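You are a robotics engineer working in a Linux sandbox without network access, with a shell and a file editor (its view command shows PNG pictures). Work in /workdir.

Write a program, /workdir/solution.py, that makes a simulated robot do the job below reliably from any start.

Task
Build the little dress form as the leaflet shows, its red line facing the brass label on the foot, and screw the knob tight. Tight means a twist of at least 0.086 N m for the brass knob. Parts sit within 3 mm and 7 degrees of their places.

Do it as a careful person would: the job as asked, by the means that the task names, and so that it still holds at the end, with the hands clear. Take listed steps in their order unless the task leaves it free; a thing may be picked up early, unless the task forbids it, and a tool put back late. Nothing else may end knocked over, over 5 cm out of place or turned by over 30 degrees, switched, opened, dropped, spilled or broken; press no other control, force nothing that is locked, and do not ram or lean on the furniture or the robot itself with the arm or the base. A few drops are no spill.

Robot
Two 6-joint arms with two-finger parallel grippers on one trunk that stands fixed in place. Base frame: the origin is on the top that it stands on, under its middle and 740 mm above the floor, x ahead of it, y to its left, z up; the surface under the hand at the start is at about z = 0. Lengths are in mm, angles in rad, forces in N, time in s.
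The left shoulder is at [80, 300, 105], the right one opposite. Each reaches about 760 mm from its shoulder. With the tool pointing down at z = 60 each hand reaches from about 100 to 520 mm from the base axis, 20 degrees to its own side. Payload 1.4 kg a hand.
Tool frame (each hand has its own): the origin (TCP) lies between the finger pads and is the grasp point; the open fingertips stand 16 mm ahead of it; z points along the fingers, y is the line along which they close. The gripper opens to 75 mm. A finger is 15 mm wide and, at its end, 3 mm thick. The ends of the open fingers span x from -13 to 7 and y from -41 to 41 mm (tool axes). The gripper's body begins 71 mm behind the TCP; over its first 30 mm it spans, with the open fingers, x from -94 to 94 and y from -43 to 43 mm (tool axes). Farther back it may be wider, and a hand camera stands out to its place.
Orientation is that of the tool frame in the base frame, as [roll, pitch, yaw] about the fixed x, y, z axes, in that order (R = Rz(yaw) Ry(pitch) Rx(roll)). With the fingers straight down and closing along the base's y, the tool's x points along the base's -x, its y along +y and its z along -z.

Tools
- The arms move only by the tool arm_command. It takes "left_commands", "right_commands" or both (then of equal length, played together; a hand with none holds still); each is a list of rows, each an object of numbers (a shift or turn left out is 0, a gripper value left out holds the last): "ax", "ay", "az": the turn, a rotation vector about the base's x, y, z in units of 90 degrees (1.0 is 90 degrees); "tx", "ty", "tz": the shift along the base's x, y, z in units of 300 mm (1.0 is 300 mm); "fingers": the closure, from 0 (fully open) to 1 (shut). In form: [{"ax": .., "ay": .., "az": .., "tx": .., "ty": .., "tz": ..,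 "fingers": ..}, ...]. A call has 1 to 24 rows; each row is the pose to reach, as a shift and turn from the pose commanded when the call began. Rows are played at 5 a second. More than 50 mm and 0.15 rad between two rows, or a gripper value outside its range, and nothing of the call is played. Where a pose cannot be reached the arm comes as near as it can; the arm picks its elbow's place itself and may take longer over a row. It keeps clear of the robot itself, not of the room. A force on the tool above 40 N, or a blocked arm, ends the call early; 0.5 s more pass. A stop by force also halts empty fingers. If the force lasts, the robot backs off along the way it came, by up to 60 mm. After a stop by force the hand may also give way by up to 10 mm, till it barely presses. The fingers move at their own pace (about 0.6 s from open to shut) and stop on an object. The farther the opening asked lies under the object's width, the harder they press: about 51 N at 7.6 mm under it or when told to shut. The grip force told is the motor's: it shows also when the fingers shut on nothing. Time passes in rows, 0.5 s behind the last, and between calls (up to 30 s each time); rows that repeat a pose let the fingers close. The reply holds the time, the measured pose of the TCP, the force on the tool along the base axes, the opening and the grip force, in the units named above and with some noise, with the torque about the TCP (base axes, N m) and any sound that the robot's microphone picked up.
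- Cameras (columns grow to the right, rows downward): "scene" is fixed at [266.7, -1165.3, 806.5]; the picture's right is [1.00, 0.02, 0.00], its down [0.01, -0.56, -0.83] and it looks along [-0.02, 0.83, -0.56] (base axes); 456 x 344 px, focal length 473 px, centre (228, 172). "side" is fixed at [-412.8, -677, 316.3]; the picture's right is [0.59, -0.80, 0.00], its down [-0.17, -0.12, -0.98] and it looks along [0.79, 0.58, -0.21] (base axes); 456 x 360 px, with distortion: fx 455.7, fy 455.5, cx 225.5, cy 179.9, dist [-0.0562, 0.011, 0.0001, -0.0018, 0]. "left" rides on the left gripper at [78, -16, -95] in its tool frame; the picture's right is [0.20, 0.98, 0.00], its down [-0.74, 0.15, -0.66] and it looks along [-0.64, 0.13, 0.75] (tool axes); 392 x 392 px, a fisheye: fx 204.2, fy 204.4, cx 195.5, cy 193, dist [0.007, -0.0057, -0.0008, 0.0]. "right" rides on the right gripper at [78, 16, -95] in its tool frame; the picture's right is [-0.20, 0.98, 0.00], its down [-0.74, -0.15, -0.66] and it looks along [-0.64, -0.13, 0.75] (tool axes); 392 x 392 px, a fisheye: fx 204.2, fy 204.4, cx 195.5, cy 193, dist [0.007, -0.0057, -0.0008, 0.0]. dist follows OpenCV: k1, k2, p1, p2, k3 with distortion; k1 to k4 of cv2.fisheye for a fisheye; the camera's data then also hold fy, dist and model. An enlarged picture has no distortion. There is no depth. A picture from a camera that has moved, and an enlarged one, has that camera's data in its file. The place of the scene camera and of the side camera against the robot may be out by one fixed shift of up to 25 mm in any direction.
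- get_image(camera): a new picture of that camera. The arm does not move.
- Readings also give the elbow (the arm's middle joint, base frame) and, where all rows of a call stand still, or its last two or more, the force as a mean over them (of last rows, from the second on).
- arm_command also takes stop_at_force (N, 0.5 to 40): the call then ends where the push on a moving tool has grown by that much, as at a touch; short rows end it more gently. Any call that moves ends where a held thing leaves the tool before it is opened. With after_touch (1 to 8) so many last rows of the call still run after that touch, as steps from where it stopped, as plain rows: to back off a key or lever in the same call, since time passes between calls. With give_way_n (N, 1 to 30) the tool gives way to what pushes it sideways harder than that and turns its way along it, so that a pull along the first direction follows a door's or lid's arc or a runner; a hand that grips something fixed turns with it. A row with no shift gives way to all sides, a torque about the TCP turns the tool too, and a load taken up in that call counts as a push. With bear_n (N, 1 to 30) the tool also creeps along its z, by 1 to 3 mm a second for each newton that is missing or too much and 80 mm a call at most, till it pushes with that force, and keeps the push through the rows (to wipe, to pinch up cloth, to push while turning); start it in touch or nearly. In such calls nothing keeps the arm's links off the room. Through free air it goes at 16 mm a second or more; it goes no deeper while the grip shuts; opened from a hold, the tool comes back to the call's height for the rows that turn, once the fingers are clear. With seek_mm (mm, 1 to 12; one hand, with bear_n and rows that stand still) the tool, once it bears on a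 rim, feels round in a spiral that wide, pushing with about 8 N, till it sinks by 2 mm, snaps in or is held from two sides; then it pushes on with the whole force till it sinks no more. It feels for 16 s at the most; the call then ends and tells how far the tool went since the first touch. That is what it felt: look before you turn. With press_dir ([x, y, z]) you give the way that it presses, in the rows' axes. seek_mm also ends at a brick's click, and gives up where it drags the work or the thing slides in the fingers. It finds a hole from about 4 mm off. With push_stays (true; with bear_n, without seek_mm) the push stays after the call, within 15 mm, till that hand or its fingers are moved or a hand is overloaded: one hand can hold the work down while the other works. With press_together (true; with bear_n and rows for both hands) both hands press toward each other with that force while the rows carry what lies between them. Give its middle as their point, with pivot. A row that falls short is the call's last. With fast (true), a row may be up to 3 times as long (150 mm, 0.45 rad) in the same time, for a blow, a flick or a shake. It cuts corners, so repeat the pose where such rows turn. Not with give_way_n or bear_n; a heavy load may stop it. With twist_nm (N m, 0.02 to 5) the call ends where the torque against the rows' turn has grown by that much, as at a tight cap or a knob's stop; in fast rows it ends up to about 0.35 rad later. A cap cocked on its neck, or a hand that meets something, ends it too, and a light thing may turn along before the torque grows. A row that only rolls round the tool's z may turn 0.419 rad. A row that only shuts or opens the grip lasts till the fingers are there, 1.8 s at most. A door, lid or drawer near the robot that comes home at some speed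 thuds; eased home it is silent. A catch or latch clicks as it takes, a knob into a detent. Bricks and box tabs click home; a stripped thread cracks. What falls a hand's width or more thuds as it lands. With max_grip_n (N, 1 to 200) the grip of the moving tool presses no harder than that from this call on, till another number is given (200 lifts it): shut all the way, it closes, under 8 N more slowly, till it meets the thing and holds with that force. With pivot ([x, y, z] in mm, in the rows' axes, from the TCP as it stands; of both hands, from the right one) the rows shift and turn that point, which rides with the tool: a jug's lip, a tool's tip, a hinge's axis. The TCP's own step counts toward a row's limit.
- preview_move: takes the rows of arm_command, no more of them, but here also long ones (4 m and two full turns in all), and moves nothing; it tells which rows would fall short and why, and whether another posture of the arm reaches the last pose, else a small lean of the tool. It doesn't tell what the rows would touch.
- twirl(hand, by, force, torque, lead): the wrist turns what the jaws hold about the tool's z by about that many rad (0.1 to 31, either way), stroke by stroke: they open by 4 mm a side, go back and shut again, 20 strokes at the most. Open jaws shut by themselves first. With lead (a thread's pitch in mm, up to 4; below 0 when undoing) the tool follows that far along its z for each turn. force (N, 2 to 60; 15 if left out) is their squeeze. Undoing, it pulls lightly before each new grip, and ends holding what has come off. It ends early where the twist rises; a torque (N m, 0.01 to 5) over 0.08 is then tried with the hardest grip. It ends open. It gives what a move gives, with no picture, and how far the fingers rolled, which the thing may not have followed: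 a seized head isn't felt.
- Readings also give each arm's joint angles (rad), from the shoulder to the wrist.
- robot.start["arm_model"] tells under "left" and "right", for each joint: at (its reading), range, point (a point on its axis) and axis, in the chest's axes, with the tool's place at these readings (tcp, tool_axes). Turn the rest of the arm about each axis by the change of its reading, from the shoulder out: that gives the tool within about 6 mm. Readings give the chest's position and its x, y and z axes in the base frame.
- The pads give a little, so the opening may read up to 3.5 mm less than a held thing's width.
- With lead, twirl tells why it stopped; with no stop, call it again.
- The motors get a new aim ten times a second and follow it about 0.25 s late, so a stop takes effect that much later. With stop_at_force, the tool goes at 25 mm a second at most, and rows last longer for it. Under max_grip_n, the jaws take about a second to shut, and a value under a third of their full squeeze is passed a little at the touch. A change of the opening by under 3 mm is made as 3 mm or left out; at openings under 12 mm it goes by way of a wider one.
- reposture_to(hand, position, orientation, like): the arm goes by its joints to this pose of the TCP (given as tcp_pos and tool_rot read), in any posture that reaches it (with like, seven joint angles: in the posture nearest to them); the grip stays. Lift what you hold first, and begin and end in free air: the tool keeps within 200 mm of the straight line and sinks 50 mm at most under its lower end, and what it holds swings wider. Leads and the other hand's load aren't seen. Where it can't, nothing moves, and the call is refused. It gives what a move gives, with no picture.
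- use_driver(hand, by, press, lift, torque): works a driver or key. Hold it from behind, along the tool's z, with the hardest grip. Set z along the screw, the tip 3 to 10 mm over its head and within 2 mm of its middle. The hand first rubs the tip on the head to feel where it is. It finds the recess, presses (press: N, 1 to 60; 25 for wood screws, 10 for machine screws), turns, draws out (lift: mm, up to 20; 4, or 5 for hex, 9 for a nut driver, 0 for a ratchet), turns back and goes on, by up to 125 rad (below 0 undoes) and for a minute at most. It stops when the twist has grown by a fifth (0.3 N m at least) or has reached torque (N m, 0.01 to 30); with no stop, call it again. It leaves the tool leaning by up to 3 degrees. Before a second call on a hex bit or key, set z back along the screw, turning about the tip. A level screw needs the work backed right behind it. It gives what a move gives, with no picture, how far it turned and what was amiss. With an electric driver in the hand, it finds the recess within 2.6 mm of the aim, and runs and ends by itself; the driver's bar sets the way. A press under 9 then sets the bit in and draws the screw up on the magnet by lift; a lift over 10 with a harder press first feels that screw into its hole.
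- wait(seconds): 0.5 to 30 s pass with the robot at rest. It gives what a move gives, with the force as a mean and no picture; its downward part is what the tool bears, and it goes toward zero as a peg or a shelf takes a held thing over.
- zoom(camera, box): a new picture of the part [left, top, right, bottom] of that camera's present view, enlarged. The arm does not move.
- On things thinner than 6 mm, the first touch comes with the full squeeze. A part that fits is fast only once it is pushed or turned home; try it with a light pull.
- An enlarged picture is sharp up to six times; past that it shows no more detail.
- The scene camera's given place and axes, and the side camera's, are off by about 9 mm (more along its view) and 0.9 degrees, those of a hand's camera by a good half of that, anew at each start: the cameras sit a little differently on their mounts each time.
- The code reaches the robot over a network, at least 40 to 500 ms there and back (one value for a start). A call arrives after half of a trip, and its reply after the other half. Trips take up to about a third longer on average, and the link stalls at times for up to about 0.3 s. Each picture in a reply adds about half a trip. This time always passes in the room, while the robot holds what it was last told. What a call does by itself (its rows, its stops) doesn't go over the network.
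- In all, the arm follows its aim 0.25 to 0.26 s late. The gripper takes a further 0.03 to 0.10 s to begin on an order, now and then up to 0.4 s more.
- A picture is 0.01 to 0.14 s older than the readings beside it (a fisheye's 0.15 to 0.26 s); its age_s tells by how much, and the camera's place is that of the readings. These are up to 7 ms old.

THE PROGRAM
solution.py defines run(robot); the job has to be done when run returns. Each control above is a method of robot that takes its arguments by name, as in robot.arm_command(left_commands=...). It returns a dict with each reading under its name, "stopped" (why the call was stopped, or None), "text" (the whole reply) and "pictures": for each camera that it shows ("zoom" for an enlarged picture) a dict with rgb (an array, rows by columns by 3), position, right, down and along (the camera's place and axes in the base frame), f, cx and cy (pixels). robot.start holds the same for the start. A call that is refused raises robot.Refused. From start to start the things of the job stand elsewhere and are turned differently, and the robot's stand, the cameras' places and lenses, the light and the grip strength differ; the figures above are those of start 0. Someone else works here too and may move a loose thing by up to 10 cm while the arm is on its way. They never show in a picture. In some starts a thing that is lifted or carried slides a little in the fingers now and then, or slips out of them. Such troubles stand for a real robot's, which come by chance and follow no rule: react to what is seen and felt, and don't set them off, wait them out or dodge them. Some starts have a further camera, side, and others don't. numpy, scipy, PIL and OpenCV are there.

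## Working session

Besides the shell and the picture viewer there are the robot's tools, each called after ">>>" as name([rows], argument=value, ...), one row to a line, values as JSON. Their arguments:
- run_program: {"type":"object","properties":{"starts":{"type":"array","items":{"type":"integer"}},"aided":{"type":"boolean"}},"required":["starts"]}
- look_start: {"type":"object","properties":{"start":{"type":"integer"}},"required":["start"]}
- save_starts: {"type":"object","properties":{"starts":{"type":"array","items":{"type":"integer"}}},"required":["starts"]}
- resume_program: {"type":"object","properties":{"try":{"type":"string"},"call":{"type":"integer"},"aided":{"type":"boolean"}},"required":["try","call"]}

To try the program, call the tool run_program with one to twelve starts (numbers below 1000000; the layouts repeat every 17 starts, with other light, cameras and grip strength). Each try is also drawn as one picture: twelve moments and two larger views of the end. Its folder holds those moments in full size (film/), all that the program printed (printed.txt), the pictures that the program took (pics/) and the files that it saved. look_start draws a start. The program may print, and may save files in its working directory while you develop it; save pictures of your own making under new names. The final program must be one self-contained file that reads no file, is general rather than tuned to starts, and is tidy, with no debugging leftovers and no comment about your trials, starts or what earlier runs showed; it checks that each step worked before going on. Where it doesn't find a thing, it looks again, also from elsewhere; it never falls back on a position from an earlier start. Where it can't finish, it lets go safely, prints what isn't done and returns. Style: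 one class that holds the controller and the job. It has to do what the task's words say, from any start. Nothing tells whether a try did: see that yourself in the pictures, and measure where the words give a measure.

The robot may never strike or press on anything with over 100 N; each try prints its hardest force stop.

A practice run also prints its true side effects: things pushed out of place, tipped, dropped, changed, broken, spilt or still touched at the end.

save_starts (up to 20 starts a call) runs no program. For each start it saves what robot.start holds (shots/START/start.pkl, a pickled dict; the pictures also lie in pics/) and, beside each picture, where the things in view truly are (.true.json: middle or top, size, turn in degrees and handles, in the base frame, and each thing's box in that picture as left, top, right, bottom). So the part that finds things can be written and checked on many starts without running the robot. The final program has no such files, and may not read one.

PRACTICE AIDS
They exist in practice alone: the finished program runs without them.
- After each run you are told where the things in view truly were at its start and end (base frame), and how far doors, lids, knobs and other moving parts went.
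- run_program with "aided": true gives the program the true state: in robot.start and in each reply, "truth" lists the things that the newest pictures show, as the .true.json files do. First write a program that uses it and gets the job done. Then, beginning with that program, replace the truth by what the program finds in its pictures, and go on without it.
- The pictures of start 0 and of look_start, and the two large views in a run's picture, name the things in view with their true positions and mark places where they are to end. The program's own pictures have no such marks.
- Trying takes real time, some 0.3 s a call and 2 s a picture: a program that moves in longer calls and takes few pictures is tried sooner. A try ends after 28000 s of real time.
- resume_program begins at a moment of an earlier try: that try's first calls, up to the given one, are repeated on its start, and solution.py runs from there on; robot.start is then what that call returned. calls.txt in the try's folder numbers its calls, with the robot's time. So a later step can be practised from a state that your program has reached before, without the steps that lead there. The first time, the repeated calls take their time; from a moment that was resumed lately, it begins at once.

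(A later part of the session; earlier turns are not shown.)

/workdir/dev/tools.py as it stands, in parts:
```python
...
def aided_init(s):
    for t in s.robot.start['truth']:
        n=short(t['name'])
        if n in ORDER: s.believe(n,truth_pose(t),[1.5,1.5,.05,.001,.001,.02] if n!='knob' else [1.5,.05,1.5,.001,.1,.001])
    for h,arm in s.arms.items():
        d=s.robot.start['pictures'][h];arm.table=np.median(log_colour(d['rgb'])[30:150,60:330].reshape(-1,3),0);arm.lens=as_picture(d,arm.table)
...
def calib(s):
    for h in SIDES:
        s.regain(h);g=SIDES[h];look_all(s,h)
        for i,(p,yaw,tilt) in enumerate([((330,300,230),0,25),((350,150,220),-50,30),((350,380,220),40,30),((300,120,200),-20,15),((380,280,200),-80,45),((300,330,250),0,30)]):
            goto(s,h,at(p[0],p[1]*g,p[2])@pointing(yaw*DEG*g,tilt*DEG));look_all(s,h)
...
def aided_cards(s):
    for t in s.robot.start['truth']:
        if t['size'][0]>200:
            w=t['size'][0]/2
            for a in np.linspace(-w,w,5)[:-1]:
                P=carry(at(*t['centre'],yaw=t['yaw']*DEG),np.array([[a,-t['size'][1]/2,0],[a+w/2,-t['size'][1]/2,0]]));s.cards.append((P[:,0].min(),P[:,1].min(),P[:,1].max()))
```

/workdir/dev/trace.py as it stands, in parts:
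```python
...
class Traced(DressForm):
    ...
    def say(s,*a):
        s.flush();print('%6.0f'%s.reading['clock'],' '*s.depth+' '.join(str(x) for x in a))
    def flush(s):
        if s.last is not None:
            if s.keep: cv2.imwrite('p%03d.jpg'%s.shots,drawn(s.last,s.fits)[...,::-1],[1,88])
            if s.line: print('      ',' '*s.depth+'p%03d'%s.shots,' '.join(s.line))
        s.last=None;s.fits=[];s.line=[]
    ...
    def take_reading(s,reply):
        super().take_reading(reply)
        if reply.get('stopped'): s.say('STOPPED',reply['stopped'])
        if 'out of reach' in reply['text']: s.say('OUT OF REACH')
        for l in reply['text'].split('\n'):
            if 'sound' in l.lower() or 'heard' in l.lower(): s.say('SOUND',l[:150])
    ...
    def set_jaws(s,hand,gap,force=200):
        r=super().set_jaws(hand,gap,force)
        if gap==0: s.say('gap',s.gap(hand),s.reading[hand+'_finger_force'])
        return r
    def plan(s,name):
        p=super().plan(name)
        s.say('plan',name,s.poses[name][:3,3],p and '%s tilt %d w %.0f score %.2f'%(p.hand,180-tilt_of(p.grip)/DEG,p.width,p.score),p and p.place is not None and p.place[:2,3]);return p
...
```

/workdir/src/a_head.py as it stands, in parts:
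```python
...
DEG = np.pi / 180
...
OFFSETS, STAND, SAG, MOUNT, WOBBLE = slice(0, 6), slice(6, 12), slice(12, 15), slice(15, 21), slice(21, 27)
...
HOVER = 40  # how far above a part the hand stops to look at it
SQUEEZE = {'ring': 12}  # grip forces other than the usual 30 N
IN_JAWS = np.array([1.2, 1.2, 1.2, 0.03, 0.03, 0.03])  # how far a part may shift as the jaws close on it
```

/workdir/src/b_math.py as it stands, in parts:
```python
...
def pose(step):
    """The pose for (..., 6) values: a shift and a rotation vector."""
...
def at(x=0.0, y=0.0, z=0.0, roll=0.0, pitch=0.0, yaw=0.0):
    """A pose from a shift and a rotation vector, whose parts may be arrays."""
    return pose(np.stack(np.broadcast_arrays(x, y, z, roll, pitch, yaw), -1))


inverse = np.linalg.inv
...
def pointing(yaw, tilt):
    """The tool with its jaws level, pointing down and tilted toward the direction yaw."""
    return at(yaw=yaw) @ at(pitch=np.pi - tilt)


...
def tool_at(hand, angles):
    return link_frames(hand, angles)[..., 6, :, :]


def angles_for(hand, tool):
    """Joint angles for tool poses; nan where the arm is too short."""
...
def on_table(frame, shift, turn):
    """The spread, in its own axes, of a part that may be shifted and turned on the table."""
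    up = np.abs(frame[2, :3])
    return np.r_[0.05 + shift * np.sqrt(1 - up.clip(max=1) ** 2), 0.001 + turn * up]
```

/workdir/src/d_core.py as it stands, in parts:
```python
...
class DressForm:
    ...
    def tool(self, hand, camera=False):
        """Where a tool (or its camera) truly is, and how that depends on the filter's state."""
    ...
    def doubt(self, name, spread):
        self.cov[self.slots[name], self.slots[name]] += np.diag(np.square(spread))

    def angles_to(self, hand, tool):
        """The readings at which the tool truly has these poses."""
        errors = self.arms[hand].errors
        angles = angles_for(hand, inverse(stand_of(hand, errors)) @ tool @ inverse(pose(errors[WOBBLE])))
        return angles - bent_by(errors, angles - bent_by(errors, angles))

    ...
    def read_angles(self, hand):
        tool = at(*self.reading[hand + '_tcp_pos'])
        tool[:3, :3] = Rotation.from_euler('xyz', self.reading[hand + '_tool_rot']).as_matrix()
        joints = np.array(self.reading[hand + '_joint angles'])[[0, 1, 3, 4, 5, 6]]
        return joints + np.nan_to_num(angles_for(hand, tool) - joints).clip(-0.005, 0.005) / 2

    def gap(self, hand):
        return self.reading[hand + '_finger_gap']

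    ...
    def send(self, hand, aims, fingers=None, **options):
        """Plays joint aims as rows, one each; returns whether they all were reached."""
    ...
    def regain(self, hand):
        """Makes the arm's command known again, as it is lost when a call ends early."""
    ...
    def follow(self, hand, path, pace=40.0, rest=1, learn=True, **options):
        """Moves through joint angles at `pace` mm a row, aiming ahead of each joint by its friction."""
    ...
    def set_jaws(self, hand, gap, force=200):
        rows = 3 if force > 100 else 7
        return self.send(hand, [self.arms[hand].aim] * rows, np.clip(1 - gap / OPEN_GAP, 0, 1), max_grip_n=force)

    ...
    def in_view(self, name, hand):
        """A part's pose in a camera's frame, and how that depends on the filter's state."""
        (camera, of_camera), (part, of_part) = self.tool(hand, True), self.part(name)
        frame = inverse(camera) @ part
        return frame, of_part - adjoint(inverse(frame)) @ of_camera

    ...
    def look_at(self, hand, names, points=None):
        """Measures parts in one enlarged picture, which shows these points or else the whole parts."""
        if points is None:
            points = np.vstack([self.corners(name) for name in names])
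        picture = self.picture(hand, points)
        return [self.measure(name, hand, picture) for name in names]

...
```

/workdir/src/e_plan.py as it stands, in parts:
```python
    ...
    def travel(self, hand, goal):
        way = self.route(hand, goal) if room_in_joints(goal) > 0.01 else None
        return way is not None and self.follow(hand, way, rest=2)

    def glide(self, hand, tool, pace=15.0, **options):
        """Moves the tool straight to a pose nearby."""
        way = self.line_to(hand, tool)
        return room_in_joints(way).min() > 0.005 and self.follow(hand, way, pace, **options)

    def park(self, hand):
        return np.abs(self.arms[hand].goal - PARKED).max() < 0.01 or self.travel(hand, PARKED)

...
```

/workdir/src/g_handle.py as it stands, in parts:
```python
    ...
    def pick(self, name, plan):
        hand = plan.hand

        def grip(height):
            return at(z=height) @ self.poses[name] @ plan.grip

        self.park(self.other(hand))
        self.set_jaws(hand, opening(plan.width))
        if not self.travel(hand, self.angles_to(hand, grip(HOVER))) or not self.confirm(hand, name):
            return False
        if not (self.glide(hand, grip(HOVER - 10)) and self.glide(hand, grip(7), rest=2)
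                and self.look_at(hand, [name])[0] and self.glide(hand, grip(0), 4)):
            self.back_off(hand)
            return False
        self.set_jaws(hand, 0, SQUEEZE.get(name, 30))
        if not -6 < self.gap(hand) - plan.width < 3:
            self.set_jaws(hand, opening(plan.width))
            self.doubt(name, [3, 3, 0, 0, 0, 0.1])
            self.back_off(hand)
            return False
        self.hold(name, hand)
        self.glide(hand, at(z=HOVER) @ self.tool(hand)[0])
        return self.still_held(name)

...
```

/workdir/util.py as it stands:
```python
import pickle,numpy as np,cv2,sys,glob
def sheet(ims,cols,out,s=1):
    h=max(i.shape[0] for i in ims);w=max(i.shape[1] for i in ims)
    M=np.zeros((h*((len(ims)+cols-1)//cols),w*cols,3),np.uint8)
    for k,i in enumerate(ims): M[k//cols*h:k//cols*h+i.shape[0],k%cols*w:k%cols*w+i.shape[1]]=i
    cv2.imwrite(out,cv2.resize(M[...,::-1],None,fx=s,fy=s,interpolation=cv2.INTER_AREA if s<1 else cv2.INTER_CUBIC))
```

>>> run_program(starts=[2], aided=true)

```text
start 2: the program ran to its end; ended at 139 s after 90 calls; force stops 0; side effects: none; picture: runs/013_start2/film.png
truly, at the start (base frame, mm): iron foot middle [324.0, 233.0, 42.0], turned -167.0 degrees; felt ring middle [382.0, 5.0, 9.0], turned 169.0 degrees; turned sleeve middle [426.0, 113.0, 18.0], turned 175.0 degrees; oval plate middle [180.0, -22.0, 11.0], turned -76.0 degrees; seat section middle [360.0, 421.0, 18.0], turned -158.0 degrees; hip section middle [422.0, -152.0, 19.0], turned -18.0 degrees; waist section middle [462.0, 279.0, 18.0], turned -83.0 degrees; midriff section middle [270.0, -158.0, 18.0], turned -13.0 degrees; bust section middle [237.0, 367.0, 20.0], turned -4.0 degrees; shoulder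 section middle [256.0, -251.0, 36.0], turned -14.0 degrees; neck section middle [211.0, 87.0, 9.0], turned -103.0 degrees; neck disc middle [198.0, 214.0, 5.0], turned 35.0 degrees; brass knob middle [481.0, 144.0, 11.0], turned -117.0 degrees; figure card middle [595.0, -188.0, 120.0], turned -93.0 degrees; leaflet middle [643.0, 451.0, 133.0], turned -92.0 degrees
truly, at the end (base frame, mm): iron foot middle [324.0, 233.0, 42.0], turned -167.0 degrees; felt ring middle [382.0, 4.0, 9.0], turned 176.0 degrees; turned sleeve middle [426.0, 113.0, 18.0], turned 175.0 degrees; oval plate middle [180.0, -22.0, 11.0], turned -76.0 degrees; seat section middle [360.0, 421.0, 18.0], turned -158.0 degrees; hip section middle [422.0, -152.0, 19.0], turned -18.0 degrees; waist section middle [462.0, 279.0, 18.0], turned -83.0 degrees; midriff section middle [270.0, -158.0, 18.0], turned -13.0 degrees; bust section middle [237.0, 367.0, 20.0], turned -4.0 degrees; shoulder section middle [256.0, -251.0, 36.0], turned -14.0 degrees; neck section middle [211.0, 87.0, 9.0], turned -103.0 degrees; neck disc middle [198.0, 214.0, 5.0], turned 35.0 degrees; brass knob middle [481.0, 144.0, 11.0], turned -117.0 degrees
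.97 midr 0.86 ring 0.93 slee 0.84 knob 0.98
       p004 l bust 1.00 seat 0.82 wais 0.98
unreachable left [380. 280. 200.] [-0.19  0.18  1.39  1.59  0.81 -1.64]
       p005 l foot 0.95 plat 0.92 bust 0.66 seat 0.92 hip 0.88 wais 0.93 shou 1.00 midr 0.86 ring 0.93 neck 0.93 disc 1.00 slee 0.87 knob 0.81
       p006 l foot 0.94 plat 0.93 bust 0.59 seat 0.92 hip 0.87 wais 0.94 shou 1.00 midr 0.85 ring 0.93 neck 0.91 disc 1.00 slee 0.82 knob 0.86
       p007 l foot 0.97 bust 1.00 seat 0.84 wais 0.97 ring 0.98 slee 0.88 knob 1.00
       p008 r hip 0.92 ?midr 0.38
       p009 r shou 1.00 hip 0.90 midr 1.00 ring 0.94 slee 0.93 knob 0.55
       p010 r hip 0.92 plat 1.00 foot 0.81 ring 0.92 wais 0.78 bust 0.80 seat 0.77 neck 0.96 slee 0.85 disc 0.89 knob 0.68
       p011 r
unreachable right [ 380. -280.  200.] [-0.19  0.18  1.4   1.58  0.82 -1.62]
       p012 r shou 0.99 plat 0.98 hip 0.86 foot 0.87 midr 0.80 ring 0.88 wais 0.88 seat 0.90 neck 0.98 slee 0.83
       p013 r shou 1.00 plat 0.96 hip 0.85 foot 0.86 midr 0.81 ring 0.89 wais 0.82 seat 0.90 neck 0.98 slee 0.81
       p014 r hip 0.89 midr 1.00 ring 0.94
    35 plan ring [382.91   4.08  -0.02] left tilt 33 w 54 score 1.00 False
    35 pick ring
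        p015 l ring 0.99 slee 0.96 hip 0.99 midr 0.97 knob 0.88
        p016 l ring 0.99
    52  gap 43.4 7.2
    55 pick FAILED ring
    55 plan ring [382.75   4.14  -0.03] left tilt 33 w 54 score 1.00 False
    55 pick ring
        p017 l ring 0.99 slee 0.96 hip 0.99 midr 0.96 knob 0.83
        p018 l ring 1.00
    68  gap 43.0 7.6
    72 pick FAILED ring
    72 plan ring [382.35   3.82  -0.03] left tilt 33 w 54 score 1.00 False
    72 pick ring
        p019 l ring 0.99 slee 0.98 hip 0.97 midr 0.96 knob 0.86
        p020 l ring 0.99
    85  gap 42.0 9.5
    88 pick FAILED ring
    88 plan ring [382.79   3.82  -0.03] left tilt 33 w 54 score 1.00 False
    88 pick ring
        p021 l ring 0.98 slee 0.96 hip 0.96 midr 0.96 knob 0.93
        p022 l ring 1.00
   101  gap 41.2 10.9
   104 pick FAILED ring
   104 plan ring [382.16   2.66  -0.04] left tilt 33 w 54 score 1.00 False
   104 pick ring
        p023 l ring 0.99 slee 0.97 hip 0.98 midr 0.96 knob 0.93
        p024 l ring 0.99
   116  gap 41.1 10.8
   119 pick FAILED ring
   119 plan ring [382.22   2.54  -0.04] left tilt 33 w 54 score 1.00 False
   119 pick ring
        p025 l ring 0.98 slee 0.98 hip 0.98 midr 0.95 knob 0.89
        p026 l ring 1.00
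   131  gap 41.1 11.0
   134 pick FAILED ring
   134 built ['foot']
```

```bash
cd /workdir; sed -i "s/SQUEEZE = {'ring': 12}/SQUEEZE = {'ring': 4}/" src/a_head.py; sed -i "s/if not -6 < self.gap(hand) - plan.width < 3:/if not (-14 if name == 'ring' else -6) < self.gap(hand) - plan.width < 3:/" src/g_handle.py; sed -i 's/rows = 3 if force > 100 else 7/rows = 3 if force > 100 else 7 if force > 8 else 14/' src/d_core.py; ./mk dev/tools.py dev/trace.py dev/x4.py
```

```text
(no output)
```

>>> run_program(starts=[2], aided=true)

```text
start 2: the program ran to its end; ended at 169 s after 131 calls; force stops 0; side effects: form cushion is still touched; picture: runs/014_start2/film.png
truly, at the start (base frame, mm): iron foot middle [324.0, 233.0, 42.0], turned -167.0 degrees; felt ring middle [382.0, 5.0, 9.0], turned 169.0 degrees; turned sleeve middle [426.0, 113.0, 18.0], turned 175.0 degrees; oval plate middle [180.0, -22.0, 11.0], turned -76.0 degrees; seat section middle [360.0, 421.0, 18.0], turned -158.0 degrees; hip section middle [422.0, -152.0, 19.0], turned -18.0 degrees; waist section middle [462.0, 279.0, 18.0], turned -83.0 degrees; midriff section middle [270.0, -158.0, 18.0], turned -13.0 degrees; bust section middle [237.0, 367.0, 20.0], turned -4.0 degrees; shoulder section middle [256.0, -251.0, 36.0], turned -14.0 degrees; neck section middle [211.0, 87.0, 9.0], turned -103.0 degrees; neck disc middle [198.0, 214.0, 5.0], turned 35.0 degrees; brass knob middle [481.0, 144.0, 11.0], turned -117.0 degrees; figure card middle [595.0, -188.0, 120.0], turned -93.0 degrees; leaflet middle [643.0, 451.0, 133.0], turned -92.0 degrees
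truly, at the end (base frame, mm): iron foot middle [324.0, 233.0, 42.0], turned -167.0 degrees; felt ring middle [269.0, 493.0, 428.0], turned -96.0 degrees; turned sleeve middle [426.0, 113.0, 18.0], turned 175.0 degrees; oval plate middle [180.0, -22.0, 11.0], turned -76.0 degrees; seat section middle [360.0, 421.0, 18.0], turned -158.0 degrees; hip section middle [422.0, -152.0, 19.0], turned -18.0 degrees; waist section middle [462.0, 279.0, 18.0], turned -83.0 degrees; midriff section middle [270.0, -158.0, 18.0], turned -13.0 degrees; bust section middle [237.0, 367.0, 20.0], turned -4.0 degrees; shoulder section middle [256.0, -251.0, 36.0], turned -14.0 degrees; neck section middle [211.0, 87.0, 9.0], turned -103.0 degrees; neck disc middle [198.0, 214.0, 5.0], turned 35.0 degrees; brass knob middle [481.0, 144.0, 11.0], turned -117.0 degrees
 [ 0.03 -0.78 65.55  0.08 -0.09 -0.05] F [0.4, -1.0, 1.0]
        p045 l ring 0.76 foot 0.98
        p046 r ring 0.81 foot 0.99
   106  watch True [ 0.63 -0.64 63.93 -0.04  0.32 -0.01] F [0.0, -0.7, 1.9]
        p047 l ring 0.78 foot 0.99
        p048 r ring 0.82 foot 0.99
   110  watch True [-0.16  0.72 64.02 -0.1  -0.18  0.07] F [-0.5, 0.3, 0.7]
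        p049 l ring 0.75 foot 1.00
        p050 r ring 0.84 foot 1.00
   113  watch True [ 0.77  0.02 64.87  0.01  0.22  0.03] F [-0.5, 0.5, 0.3]
        p051 l ring 0.76 foot 1.00
        p052 r ring 0.83 foot 1.00
   116  watch True [ 0.31 -0.5  64.22 -0.12 -0.16 -0.38] F [-0.8, -0.6, 0.4]
        p053 l ring 0.77 foot 0.99
        p054 r ring 0.77 foot 0.99
   120  watch True [-1.74  0.24 65.17  0.    0.19 -0.02] F [0.5, -0.6, 0.8]
        p055 l ring 0.76 foot 1.00
        p056 r ring 0.83 foot 1.00
   123  watch True [ 0.18  0.23 63.49  0.    0.03  0.14] F [-0.5, 0.2, 0.1]
        p057 l ring 0.78 foot 1.00
        p058 r ring 0.83 foot 1.00
   125  watch True [-0.64  0.4  61.81  0.71 -0.29 -0.08] F [-1.0, 1.2, 4.7]
   125  lower FAILED ring
        p059 l ring 0.74 foot 1.00
        p060 r ring 0.84 foot 0.99
   128  watch True [ 1.71 -0.32 70.71  0.45 -0.97  0.03] F [0.4, -0.6, -1.7]
        p061 l ring 0.75 foot 1.00
        p062 r ring 0.84 foot 1.00
   131  watch True [ 1.65 -0.44 63.76 -0.    0.13  0.08] F [-0.8, -0.5, 0.5]
        p063 l ring 0.74 foot 1.00
        p064 r ring 0.82 foot 1.00
   135  watch True [-0.81  0.74 65.03 -0.2   0.2   0.09] F [0.1, -1.1, 1.5]
        p065 l ring 0.77 foot 1.00
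        p066 r ring 0.83 foot 0.98
   138  watch True [-0.86 -0.94 64.32  0.02 -0.14  0.02] F [-0.2, -0.7, 1.7]
        p067 l ring 0.74 foot 0.99
        p068 r ring 0.83 foot 1.00
   141  watch True [ 0.56  0.09 65.79 -0.21 -0.08  0.18] F [-0.2, -0.6, 0.6]
        p069 l ring 0.74 foot 1.00
        p070 r ring 0.82 foot 0.99
   145  watch True [ 0.86  0.55 62.84  0.12  0.27 -0.1 ] F [-1.2, 0.0, 1.6]
        p071 l ring 0.77 foot 0.99
        p072 r ring 0.76 foot 0.98
   148  watch True [-0.74 -0.74 65.11 -0.2   0.02 -0.04] F [0.6, -1.2, 2.1]
        p073 l ring 0.75 foot 1.00
        p074 r ring 0.84 foot 1.00
   151  watch True [ 1.22 -0.07 64.36 -0.13 -0.21 -0.13] F [-0.1, -1.0, 0.0]
        p075 l ring 0.73 foot 1.00
        p076 r ring 0.76 foot 0.99
   155  watch True [-1.06  1.26 65.06  0.21  0.27 -0.  ] F [0.0, -0.2, 1.1]
   158  align FAILED ring
   158 put_on FAILED ring
   158 built ['foot']
```

```bash
cd /workdir; sed -n '15,50p' runs/014_start2/printed.txt; cat > sh.py <<'E'
import sys,glob,cv2
from util import sheet
d=glob.glob('runs/%03d_*'%int(sys.argv[1]))[0]
ims=[cv2.imread('%s/p%03d.jpg'%(d,int(n)))[...,::-1] for n in sys.argv[2:]]
sheet(ims,min(3,len(ims)) if len(ims)!=4 else 2,'v/a.png',0.66 if len(ims)>2 else 1)
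E
python sh.py 14 47 48 57 58
```

```text
       p013 r shou 0.99 plat 0.96 hip 0.85 foot 0.88 midr 0.81 ring 0.88 wais 0.89 seat 0.85 neck 0.98 slee 0.85
       p014 r hip 0.91 midr 1.00 ring 0.94
    35 plan ring [382.94   4.21  -0.02] left tilt 33 w 54 score 1.00 False
    35 pick ring
        p015 l ring 0.99 slee 0.97 hip 0.98 midr 0.97 knob 0.86
        p016 l ring 1.00
    54  gap 43.6 7.4
       p017 l ring 0.75
    55 put_on ring
        p018 l ring 0.76
        p019 l ring 0.72 foot 1.00
        p020 r ring 0.84 foot 0.96
    66  watch True [ 0.56 -0.44 74.66 -0.    0.8   0.44] F [1.5, -1.4, -0.6]
        p021 l ring 0.76 foot 1.00
        p022 r ring 0.83 foot 1.00
    69  watch True [ 0.44 -2.22 63.41 -0.56 -0.52 -0.17] F [-1.4, -1.0, 0.9]
        p023 l ring 0.74 foot 0.99
        p024 r ring 0.82 foot 1.00
    73  watch True [ 0.02 -0.12 64.34  0.15 -0.1  -0.19] F [-0.7, -0.6, 0.9]
        p025 l ring 0.77 foot 0.99
        p026 r ring 0.83 foot 1.00
    75  watch True [-0.21  0.38 61.74 -0.03 -0.36 -0.64] F [-2.5, -0.7, 4.7]
    75  lower FAILED ring
        p027 l ring 0.76 foot 0.99
        p028 r ring 0.84 foot 0.97
    77  watch True [ 2.57 -1.6  70.04 -0.46 -1.5  -1.07] F [0.4, -0.2, -2.0]
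        p029 l ring 0.75 foot 1.00
        p030 r ring 0.82 foot 1.00
    81  watch True [-0.48 -0.44 64.32 -0.2   0.19 -0.42] F [0.4, -0.9, 1.6]
        p031 l ring 0.78 foot 1.00
        p032 r ring 0.83 foot 0.99
    84  watch True [ 0.1  -0.6  63.93 -0.08  0.02  0.23] F [-0.1, -0.3, 1.1]
        p033 l ring 0.76 foot 0.99
        p034 r ring 0.83 foot 1.00
    88  watch True [ 0.83 -0.49 64.44 -0.05 -0.09  0.37] F [-0.7, -0.1, 0.4]
        p035 l ring 0.74 foot 1.00
```

View /workdir/v/a.png

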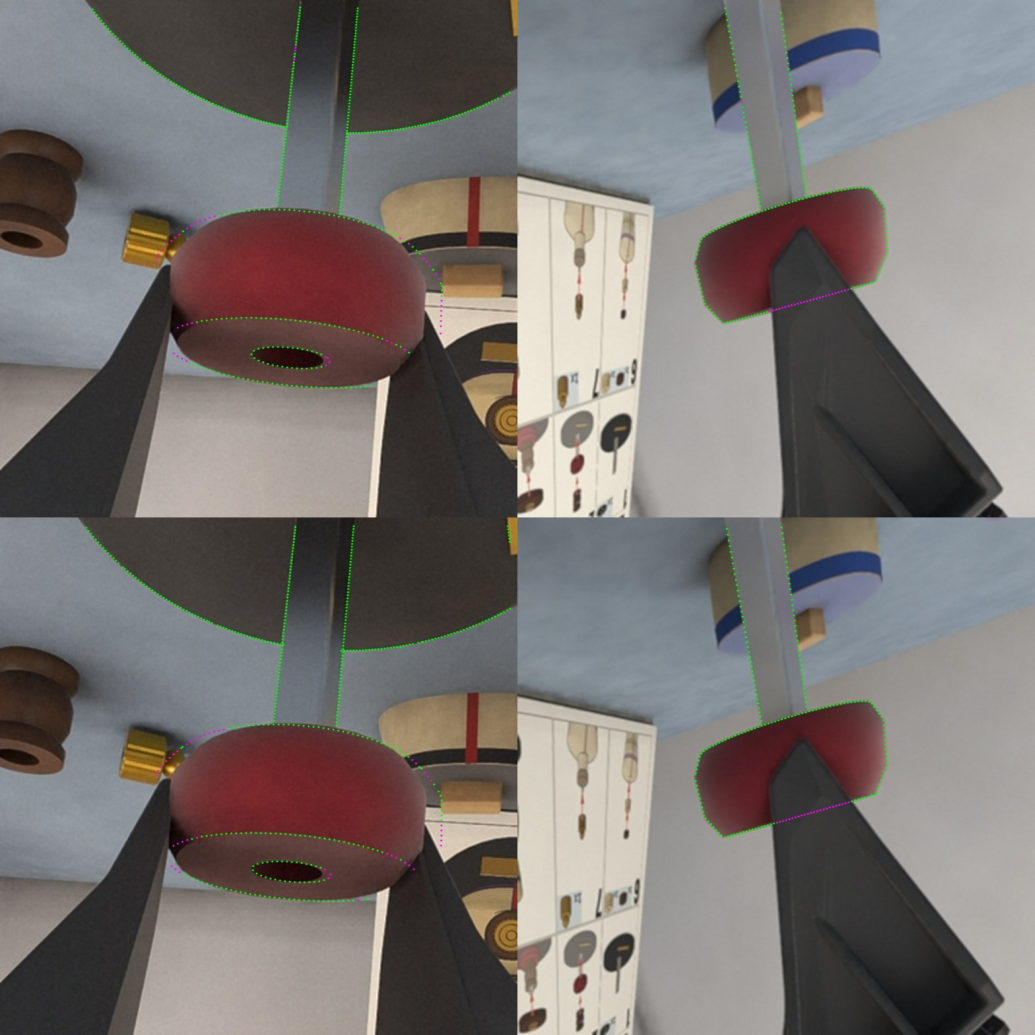

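```bash
cd /workdir; cat > dev/x5.py <<'E'

def run(robot):
    s=Traced(robot);aided_init(s);aided_cards(s);calib(s);s.keep=False
    h='left';arm=s.arms[h];s.park('right');log=[]
    T=s.poses['foot']@at(z=110);T=at(*T[:3,3])@pointing(-15*DEG,33*DEG)
    s.travel(h,s.angles_to(h,at(z=12)@T));rng=np.random.default_rng(1)
    for back_by,pace,dwell,rest in ((.009,4,3,2),(.02,4,3,2),(.02,1.5,3,2),(.02,12,3,2)):
        print('back',back_by,'pace',pace)
        for i in range(7):
            goal,above=s.angles_to(h,at(z=[0,6])@T)
            heading=np.where(np.abs(goal-above)>0.001,np.sign(goal-above),arm.heading)
            back=goal-heading*np.maximum(np.abs(goal-above),back_by)
            s.follow(h,[back]*dwell+[goal],pace,rest=rest)
            a=arm.angles.copy();s.look_at(h,['foot']);s.line=[]
            print((inverse(T)@s.tool(h)[0])[:3,3],'lag',(arm.aim-a)*1e3,'true lag',(arm.aim-angles_for(h,tool_at(h,a)@pose(arm.errors[WOBBLE])))*1e3,heading)
    p=s.plan('ring');h=p.hand
    s.set_jaws(h,75);G=s.poses['ring']@p.grip;s.travel(h,s.angles_to(h,at(z=40)@G));s.glide(h,at(z=7)@G);s.look_at(h,['ring']);s.glide(h,s.poses['ring']@p.grip,4)
    s.keep=True
    for g in (56,53,50,47):
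        s.set_jaws(h,g);s.robot.wait(seconds=1);s.say(g,s.gap(h),s.reading[h+'_finger_force']);s.doubt('ring',on_table(np.eye(4),1,0));s.look_at(h,['ring']);log.append((g,s.gap(h),s.last,s.in_view('ring',h)[0],inverse(s.poses['ring'])@s.tool(h)[0]))
    s.flush();pickle.dump(log,open('ring.pkl','wb'))
E
./mk dev/tools.py dev/trace.py dev/x5.py
```

```text
(no output)
```

>>> run_program(starts=[2], aided=true)

```text
start 2: the program ran to its end; ended at 157 s after 103 calls; force stops 0; side effects: form cushion is still touched; picture: runs/015_start2/film.png
truly, at the start (base frame, mm): iron foot middle [324.0, 233.0, 42.0], turned -167.0 degrees; felt ring middle [382.0, 5.0, 9.0], turned 169.0 degrees; turned sleeve middle [426.0, 113.0, 18.0], turned 175.0 degrees; oval plate middle [180.0, -22.0, 11.0], turned -76.0 degrees; seat section middle [360.0, 421.0, 18.0], turned -158.0 degrees; hip section middle [422.0, -152.0, 19.0], turned -18.0 degrees; waist section middle [462.0, 279.0, 18.0], turned -83.0 degrees; midriff section middle [270.0, -158.0, 18.0], turned -13.0 degrees; bust section middle [237.0, 367.0, 20.0], turned -4.0 degrees; shoulder section middle [256.0, -251.0, 36.0], turned -14.0 degrees; neck section middle [211.0, 87.0, 9.0], turned -103.0 degrees; neck disc middle [198.0, 214.0, 5.0], turned 35.0 degrees; brass knob middle [481.0, 144.0, 11.0], turned -117.0 degrees; figure card middle [595.0, -188.0, 120.0], turned -93.0 degrees; leaflet middle [643.0, 451.0, 133.0], turned -92.0 degrees
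truly, at the end (base frame, mm): iron foot middle [324.0, 233.0, 42.0], turned -167.0 degrees; felt ring middle [381.0, 4.0, 9.0], turned 171.0 degrees; turned sleeve middle [426.0, 113.0, 18.0], turned 175.0 degrees; oval plate middle [180.0, -22.0, 11.0], turned -76.0 degrees; seat section middle [360.0, 421.0, 18.0], turned -158.0 degrees; hip section middle [422.0, -152.0, 19.0], turned -18.0 degrees; waist section middle [462.0, 279.0, 18.0], turned -83.0 degrees; midriff section middle [270.0, -158.0, 18.0], turned -13.0 degrees; bust section middle [237.0, 367.0, 20.0], turned -4.0 degrees; shoulder section middle [256.0, -251.0, 36.0], turned -14.0 degrees; neck section middle [211.0, 87.0, 9.0], turned -103.0 degrees; neck disc middle [198.0, 214.0, 5.0], turned 35.0 degrees; brass knob middle [481.0, 144.0, 11.0], turned -117.0 degrees; figure card middle [595.0, -188.0, 120.0], turned -93.0 degrees
 15.91] [ 1.  1.  1. -1.  1.  1.]
back 0.02 pace 1.5
[-0.13 -0.66 -0.05] lag [ 17.44  15.32  12.53 -17.75  18.    15.19] true lag [ 16.85  14.92  10.77 -15.23  17.75  14.97] [ 1.  1.  1. -1.  1.  1.]
[-1.17 -1.14  1.58] lag [ 10.63   7.27  15.12 -12.74  12.76  12.32] true lag [ 10.04   6.81  13.43 -10.19  12.63  12.  ] [ 1.  1.  1. -1.  1.  1.]
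[ 1.21  0.16 -0.79] lag [ 12.89  12.72  11.88 -14.88  15.53  13.99] true lag [ 12.14  12.64   9.92 -12.6   15.38  13.48] [ 1.  1.  1. -1.  1.  1.]
[ 1.44 -0.54  1.88] lag [  8.12   6.37   8.95 -12.61  11.38  11.57] true lag [  7.96   6.36   7.17 -10.65  11.37  11.64] [ 1.  1.  1. -1.  1.  1.]
[-0.04  0.49 -1.87] lag [ 12.03  11.49  12.11 -19.39  14.64  13.42] true lag [ 11.61  11.88   9.87 -17.55  14.62  13.12] [ 1.  1.  1. -1.  1.  1.]
[-0.51  0.21  1.51] lag [ 10.56   7.79   9.94 -12.24  12.05  14.36] true lag [ 10.57   7.78   8.04 -10.17  12.12  14.53] [ 1.  1.  1. -1.  1.  1.]
[-2.1  -0.34 -1.91] lag [ 13.36  10.89  16.45 -16.57  19.02  14.61] true lag [ 13.51  10.42  15.16 -14.44  19.12  14.95] [ 1.  1.  1. -1.  1.  1.]
back 0.02 pace 12
[1.25 0.75 0.97] lag [ 14.47   2.6   20.17 -21.74  15.23  16.44] true lag [ 13.71   2.95  17.77 -19.63  15.09  15.84] [ 1.  1.  1. -1.  1.  1.]
[ 2.09 -2.04 -0.11] lag [  3.78  16.41   6.76 -15.77   8.73  11.57] true lag [  2.9   16.35   4.77 -13.5    8.5   10.93] [ 1.  1.  1. -1.  1.  1.]
[3.53 0.89 0.22] lag [  9.61  23.4   -3.   -16.54  13.66  12.89] true lag [  9.01  23.23  -4.75 -14.32  13.46  12.55] [ 1.  1.  1. -1.  1.  1.]
[-2.07  0.39  0.93] lag [  7.97  16.4    1.94 -11.65   9.55  12.4 ] true lag [ 8.01 16.5   0.03 -9.59  9.58 12.67] [ 1.  1.  1. -1.  1.  1.]
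[-1.36  0.1   0.84] lag [  8.42   9.54   6.54 -10.23   8.7    8.94] true lag [ 8.39  9.33  4.99 -8.07  8.73  9.12] [ 1.  1.  1. -1.  1.  1.]
[-0.52  1.63 -2.1 ] lag [ 18.04  13.62  12.1  -18.95  17.4   20.12] true lag [ 17.95  13.42  10.25 -16.54  17.36  20.24] [ 1.  1.  1. -1.  1.  1.]
[ 0.02 -2.16  1.51] lag [  8.64   4.92  14.55 -17.87  12.91  12.14] true lag [  8.6    4.97  12.57 -15.64  12.92  12.27] [ 1.  1.  1. -1.  1.  1.]
   135 plan ring [382.88   4.27  -0.02] left tilt 33 w 54 score 1.00 False
       p043 l ring 0.99
   144 56 55.9 0.0
       p044 l ring 1.00
   148 53 52.9 0.0
       p045 l ring 1.00
   151 50 50.1 0.8
       p046 l ring 1.00
   154 STOPPED stopped in row 3 (left hand): the held thing left the tool; the commanded pose is now the measured one
   155 47 46.6 3.2
       p047 l ring 0.87
```

```bash
cd /workdir; grep -v " p0" runs/015_start2/printed.txt | head -12; ls runs/015_start2
```

```text
unreachable left [380. 280. 200.] [-0.2   0.18  1.39  1.59  0.81 -1.64]
unreachable right [ 380. -280.  200.] [-0.19  0.18  1.4   1.58  0.81 -1.62]
back 0.009 pace 4
[-0.47  0.41  1.73] lag [  9.98  13.41  13.65 -16.94  11.1    8.53] true lag [  9.94  13.13  11.69 -14.62  11.19   8.4 ] [ 1.  1.  1. -1.  1.  1.]
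[0.74 1.44 0.8 ] lag [ 15.38  16.95   7.4  -11.76  14.62  19.27] true lag [15.51 16.1   4.82 -8.09 14.59 19.45] [ 1.  1.  1. -1.  1.  1.]
[-0.71 -2.06  0.45] lag [  8.67   5.36  17.92 -19.17  12.49   9.75] true lag [  8.34   4.87  15.32 -15.87  12.49   9.44] [ 1.  1.  1. -1.  1.  1.]
[1.96 1.26 0.17] lag [ 11.54  11.7   11.46 -18.74  10.88  12.54] true lag [ 11.56  11.19   8.33 -14.94  10.99  12.63] [ 1.  1.  1. -1.  1.  1.]
[-0.3 -0.  -0.1] lag [ 12.96  11.21  11.85 -19.9   13.99  17.29] true lag [ 12.61   9.94  10.01 -16.27  13.95  17.1 ] [ 1.  1.  1. -1.  1.  1.]
[ 0.76 -1.29  0.05] lag [  8.97  13.36   8.99 -18.1   12.27   7.08] true lag [  8.52  12.85   6.49 -14.86  12.16   6.82] [ 1.  1.  1. -1.  1.  1.]
[-1.64  0.45  0.58] lag [  9.06   9.97  11.21 -13.87  12.14  13.82] true lag [  8.99   9.07   9.23 -10.54  12.18  13.93] [ 1.  1.  1. -1.  1.  1.]
back 0.02 pace 4
[ 0.69  1.02 -1.42] lag [ 12.58  14.77  11.64 -19.89  11.57  12.97] true lag [ 12.46  14.04   9.69 -16.81  11.48  13.13] [ 1.  1.  1. -1.  1.  1.]
calls.txt
film
film.png
p001.jpg
p002.jpg
p003.jpg
p004.jpg
p005.jpg
p006.jpg
p007.jpg
p008.jpg
p009.jpg
p010.jpg
p011.jpg
p012.jpg
p013.jpg
p043.jpg
p044.jpg
p045.jpg
p046.jpg
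p047.jpg
pics
printed.txt
ring.pkl
solution.py
```

```bash
cd /workdir; cat > dev/x6.py <<'E'

def run(robot):
    s=Traced(robot);aided_init(s);aided_cards(s)
    h='left';arm=s.arms[h];s.regain(h);log=[]
    T=at(324,233,200)@pointing(-15*DEG,40*DEG)
    s.follow(h,[s.angles_to(h,T)]);rng=np.random.default_rng(1);a0=arm.aim.copy();hd=np.array([1,1,1,-1,1,1])
    for jit,B,N,ease in ((0,.045,3,1),(.003,.045,3,1),(.003,.045,8,1),(.003,.045,16,1),(.003,.045,12,2),(.003,.09,8,1),(.003,.09,16,2),(.003,.09,3,1)):
        L=[];L2=[];R=[]
        for i in range(7):
            g=a0+rng.normal(size=6)*jit;b=g-hd*B*np.array([.6,1,.8,.8,.8,.8])
            s.send(h,[(g+b)/2,b,b,b]+[g+(b-g)*(1-t)**ease for t in np.linspace(0,1,N+1)[1:]]+[g,g])
            L.append(g-s.read_angles(h));r=np.array(s.reading[h+'_joint angles'])[[0,1,3,4,5,6]];R.append(g-r)
            s.take_reading(robot.wait(seconds=1.5));L2.append(g-s.read_angles(h))
        L,L2,R=map(np.array,(L,L2,R));log.append((jit,B,N,ease,L,L2,R))
        print(jit,B,N,ease,'mean',L.mean(0)*1e3,'sd',L.std(0)*1e3,'raw sd',R.std(0)*1e3,'creep',(L-L2).mean(0)*1e3)
    pickle.dump(log,open('log.pkl','wb'))
E
./mk dev/tools.py dev/trace.py dev/x6.py; python sh.py 15 44 46 47
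```

```text
(no output)
```

>>> run_program(starts=[2], aided=true)

```text
start 2: the program ran to its end; ended at 341 s after 128 calls; force stops 0; side effects: none; picture: runs/016_start2/film.png
truly, at the start (base frame, mm): iron foot middle [324.0, 233.0, 42.0], turned -167.0 degrees; felt ring middle [382.0, 5.0, 9.0], turned 169.0 degrees; turned sleeve middle [426.0, 113.0, 18.0], turned 175.0 degrees; oval plate middle [180.0, -22.0, 11.0], turned -76.0 degrees; seat section middle [360.0, 421.0, 18.0], turned -158.0 degrees; hip section middle [422.0, -152.0, 19.0], turned -18.0 degrees; waist section middle [462.0, 279.0, 18.0], turned -83.0 degrees; midriff section middle [270.0, -158.0, 18.0], turned -13.0 degrees; bust section middle [237.0, 367.0, 20.0], turned -4.0 degrees; shoulder section middle [256.0, -251.0, 36.0], turned -14.0 degrees; neck section middle [211.0, 87.0, 9.0], turned -103.0 degrees; neck disc middle [198.0, 214.0, 5.0], turned 35.0 degrees; brass knob middle [481.0, 144.0, 11.0], turned -117.0 degrees; figure card middle [595.0, -188.0, 120.0], turned -93.0 degrees; leaflet middle [643.0, 451.0, 133.0], turned -92.0 degrees
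truly, at the end (base frame, mm): iron foot middle [324.0, 233.0, 42.0], turned -167.0 degrees; felt ring middle [382.0, 5.0, 9.0], turned 169.0 degrees; turned sleeve middle [426.0, 113.0, 18.0], turned 175.0 degrees; oval plate middle [180.0, -22.0, 11.0], turned -76.0 degrees; seat section middle [360.0, 421.0, 18.0], turned -158.0 degrees; hip section middle [422.0, -152.0, 19.0], turned -18.0 degrees; waist section middle [462.0, 279.0, 18.0], turned -83.0 degrees; midriff section middle [270.0, -158.0, 18.0], turned -13.0 degrees; bust section middle [237.0, 367.0, 20.0], turned -4.0 degrees; shoulder section middle [256.0, -251.0, 36.0], turned -14.0 degrees; neck section middle [211.0, 87.0, 9.0], turned -103.0 degrees; neck disc middle [198.0, 214.0, 5.0], turned 35.0 degrees; brass knob middle [481.0, 144.0, 11.0], turned -117.0 degrees; figure card middle [595.0, -188.0, 120.0], turned -93.0 degrees; leaflet middle [643.0, 451.0, 133.0], turned -92.0 degrees
0 0.045 3 1 mean [  6.47  10.07   7.82 -15.26   9.88  10.27] sd [4.66 1.98 3.3  3.55 4.52 3.88] raw sd [4.8  2.06 3.42 3.44 4.73 4.24] creep [ 0.37  0.15  0.48 -0.13  0.35  0.5 ]
0.003 0.045 3 1 mean [  2.65   8.48  10.98 -13.91   7.34   9.8 ] sd [3.77 2.48 4.49 1.62 3.98 3.01] raw sd [3.77 2.6  4.61 1.52 4.05 2.78] creep [ 0.49  1.    0.32 -0.05  0.18  0.38]
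0.003 0.045 8 1 mean [  6.25   7.88  12.38 -15.96   9.98  11.42] sd [4.04 1.68 3.12 3.37 4.08 4.37] raw sd [4.15 1.74 3.02 2.82 4.09 4.34] creep [ 0.42 -0.21  1.38 -0.53  0.16  0.1 ]
0.003 0.045 16 1 mean [  8.5    8.    11.43 -15.43  11.93  11.48] sd [1.64 1.54 1.74 2.   1.95 3.33] raw sd [1.85 1.35 2.11 2.17 2.37 3.46] creep [ 0.29  0.26  0.48 -0.1  -0.03  0.1 ]
0.003 0.045 12 2 mean [  5.59   9.22   9.95 -14.52  10.13  10.55] sd [3.73 3.22 2.75 3.12 4.12 2.77] raw sd [3.75 3.61 3.15 3.51 4.54 2.88] creep [ 0.35 -0.18  1.21 -0.47  0.14  0.16]
0.003 0.09 8 1 mean [  6.92   8.62   9.44 -14.74  11.46  10.89] sd [5.61 2.39 3.58 2.4  4.28 4.45] raw sd [5.45 2.21 3.66 2.48 3.84 4.3 ] creep [ 0.31  0.27  0.33 -0.25  0.36  0.21]
0.003 0.09 16 2 mean [  6.21   8.14   8.41 -13.46  10.74  10.9 ] sd [2.41 2.38 2.65 1.6  3.21 2.75] raw sd [2.31 2.45 2.68 1.53 3.18 2.87] creep [ 0.12  0.13  0.46 -0.3  -0.16  0.12]
0.003 0.09 3 1 mean [  7.82   4.02  11.89 -16.91  11.68  12.25] sd [4.3  4.77 4.16 3.26 2.77 3.75] raw sd [4.52 4.63 4.04 3.25 3.02 4.07] creep [ 0.49  0.14  0.39 -0.25  0.14  0.43]
```

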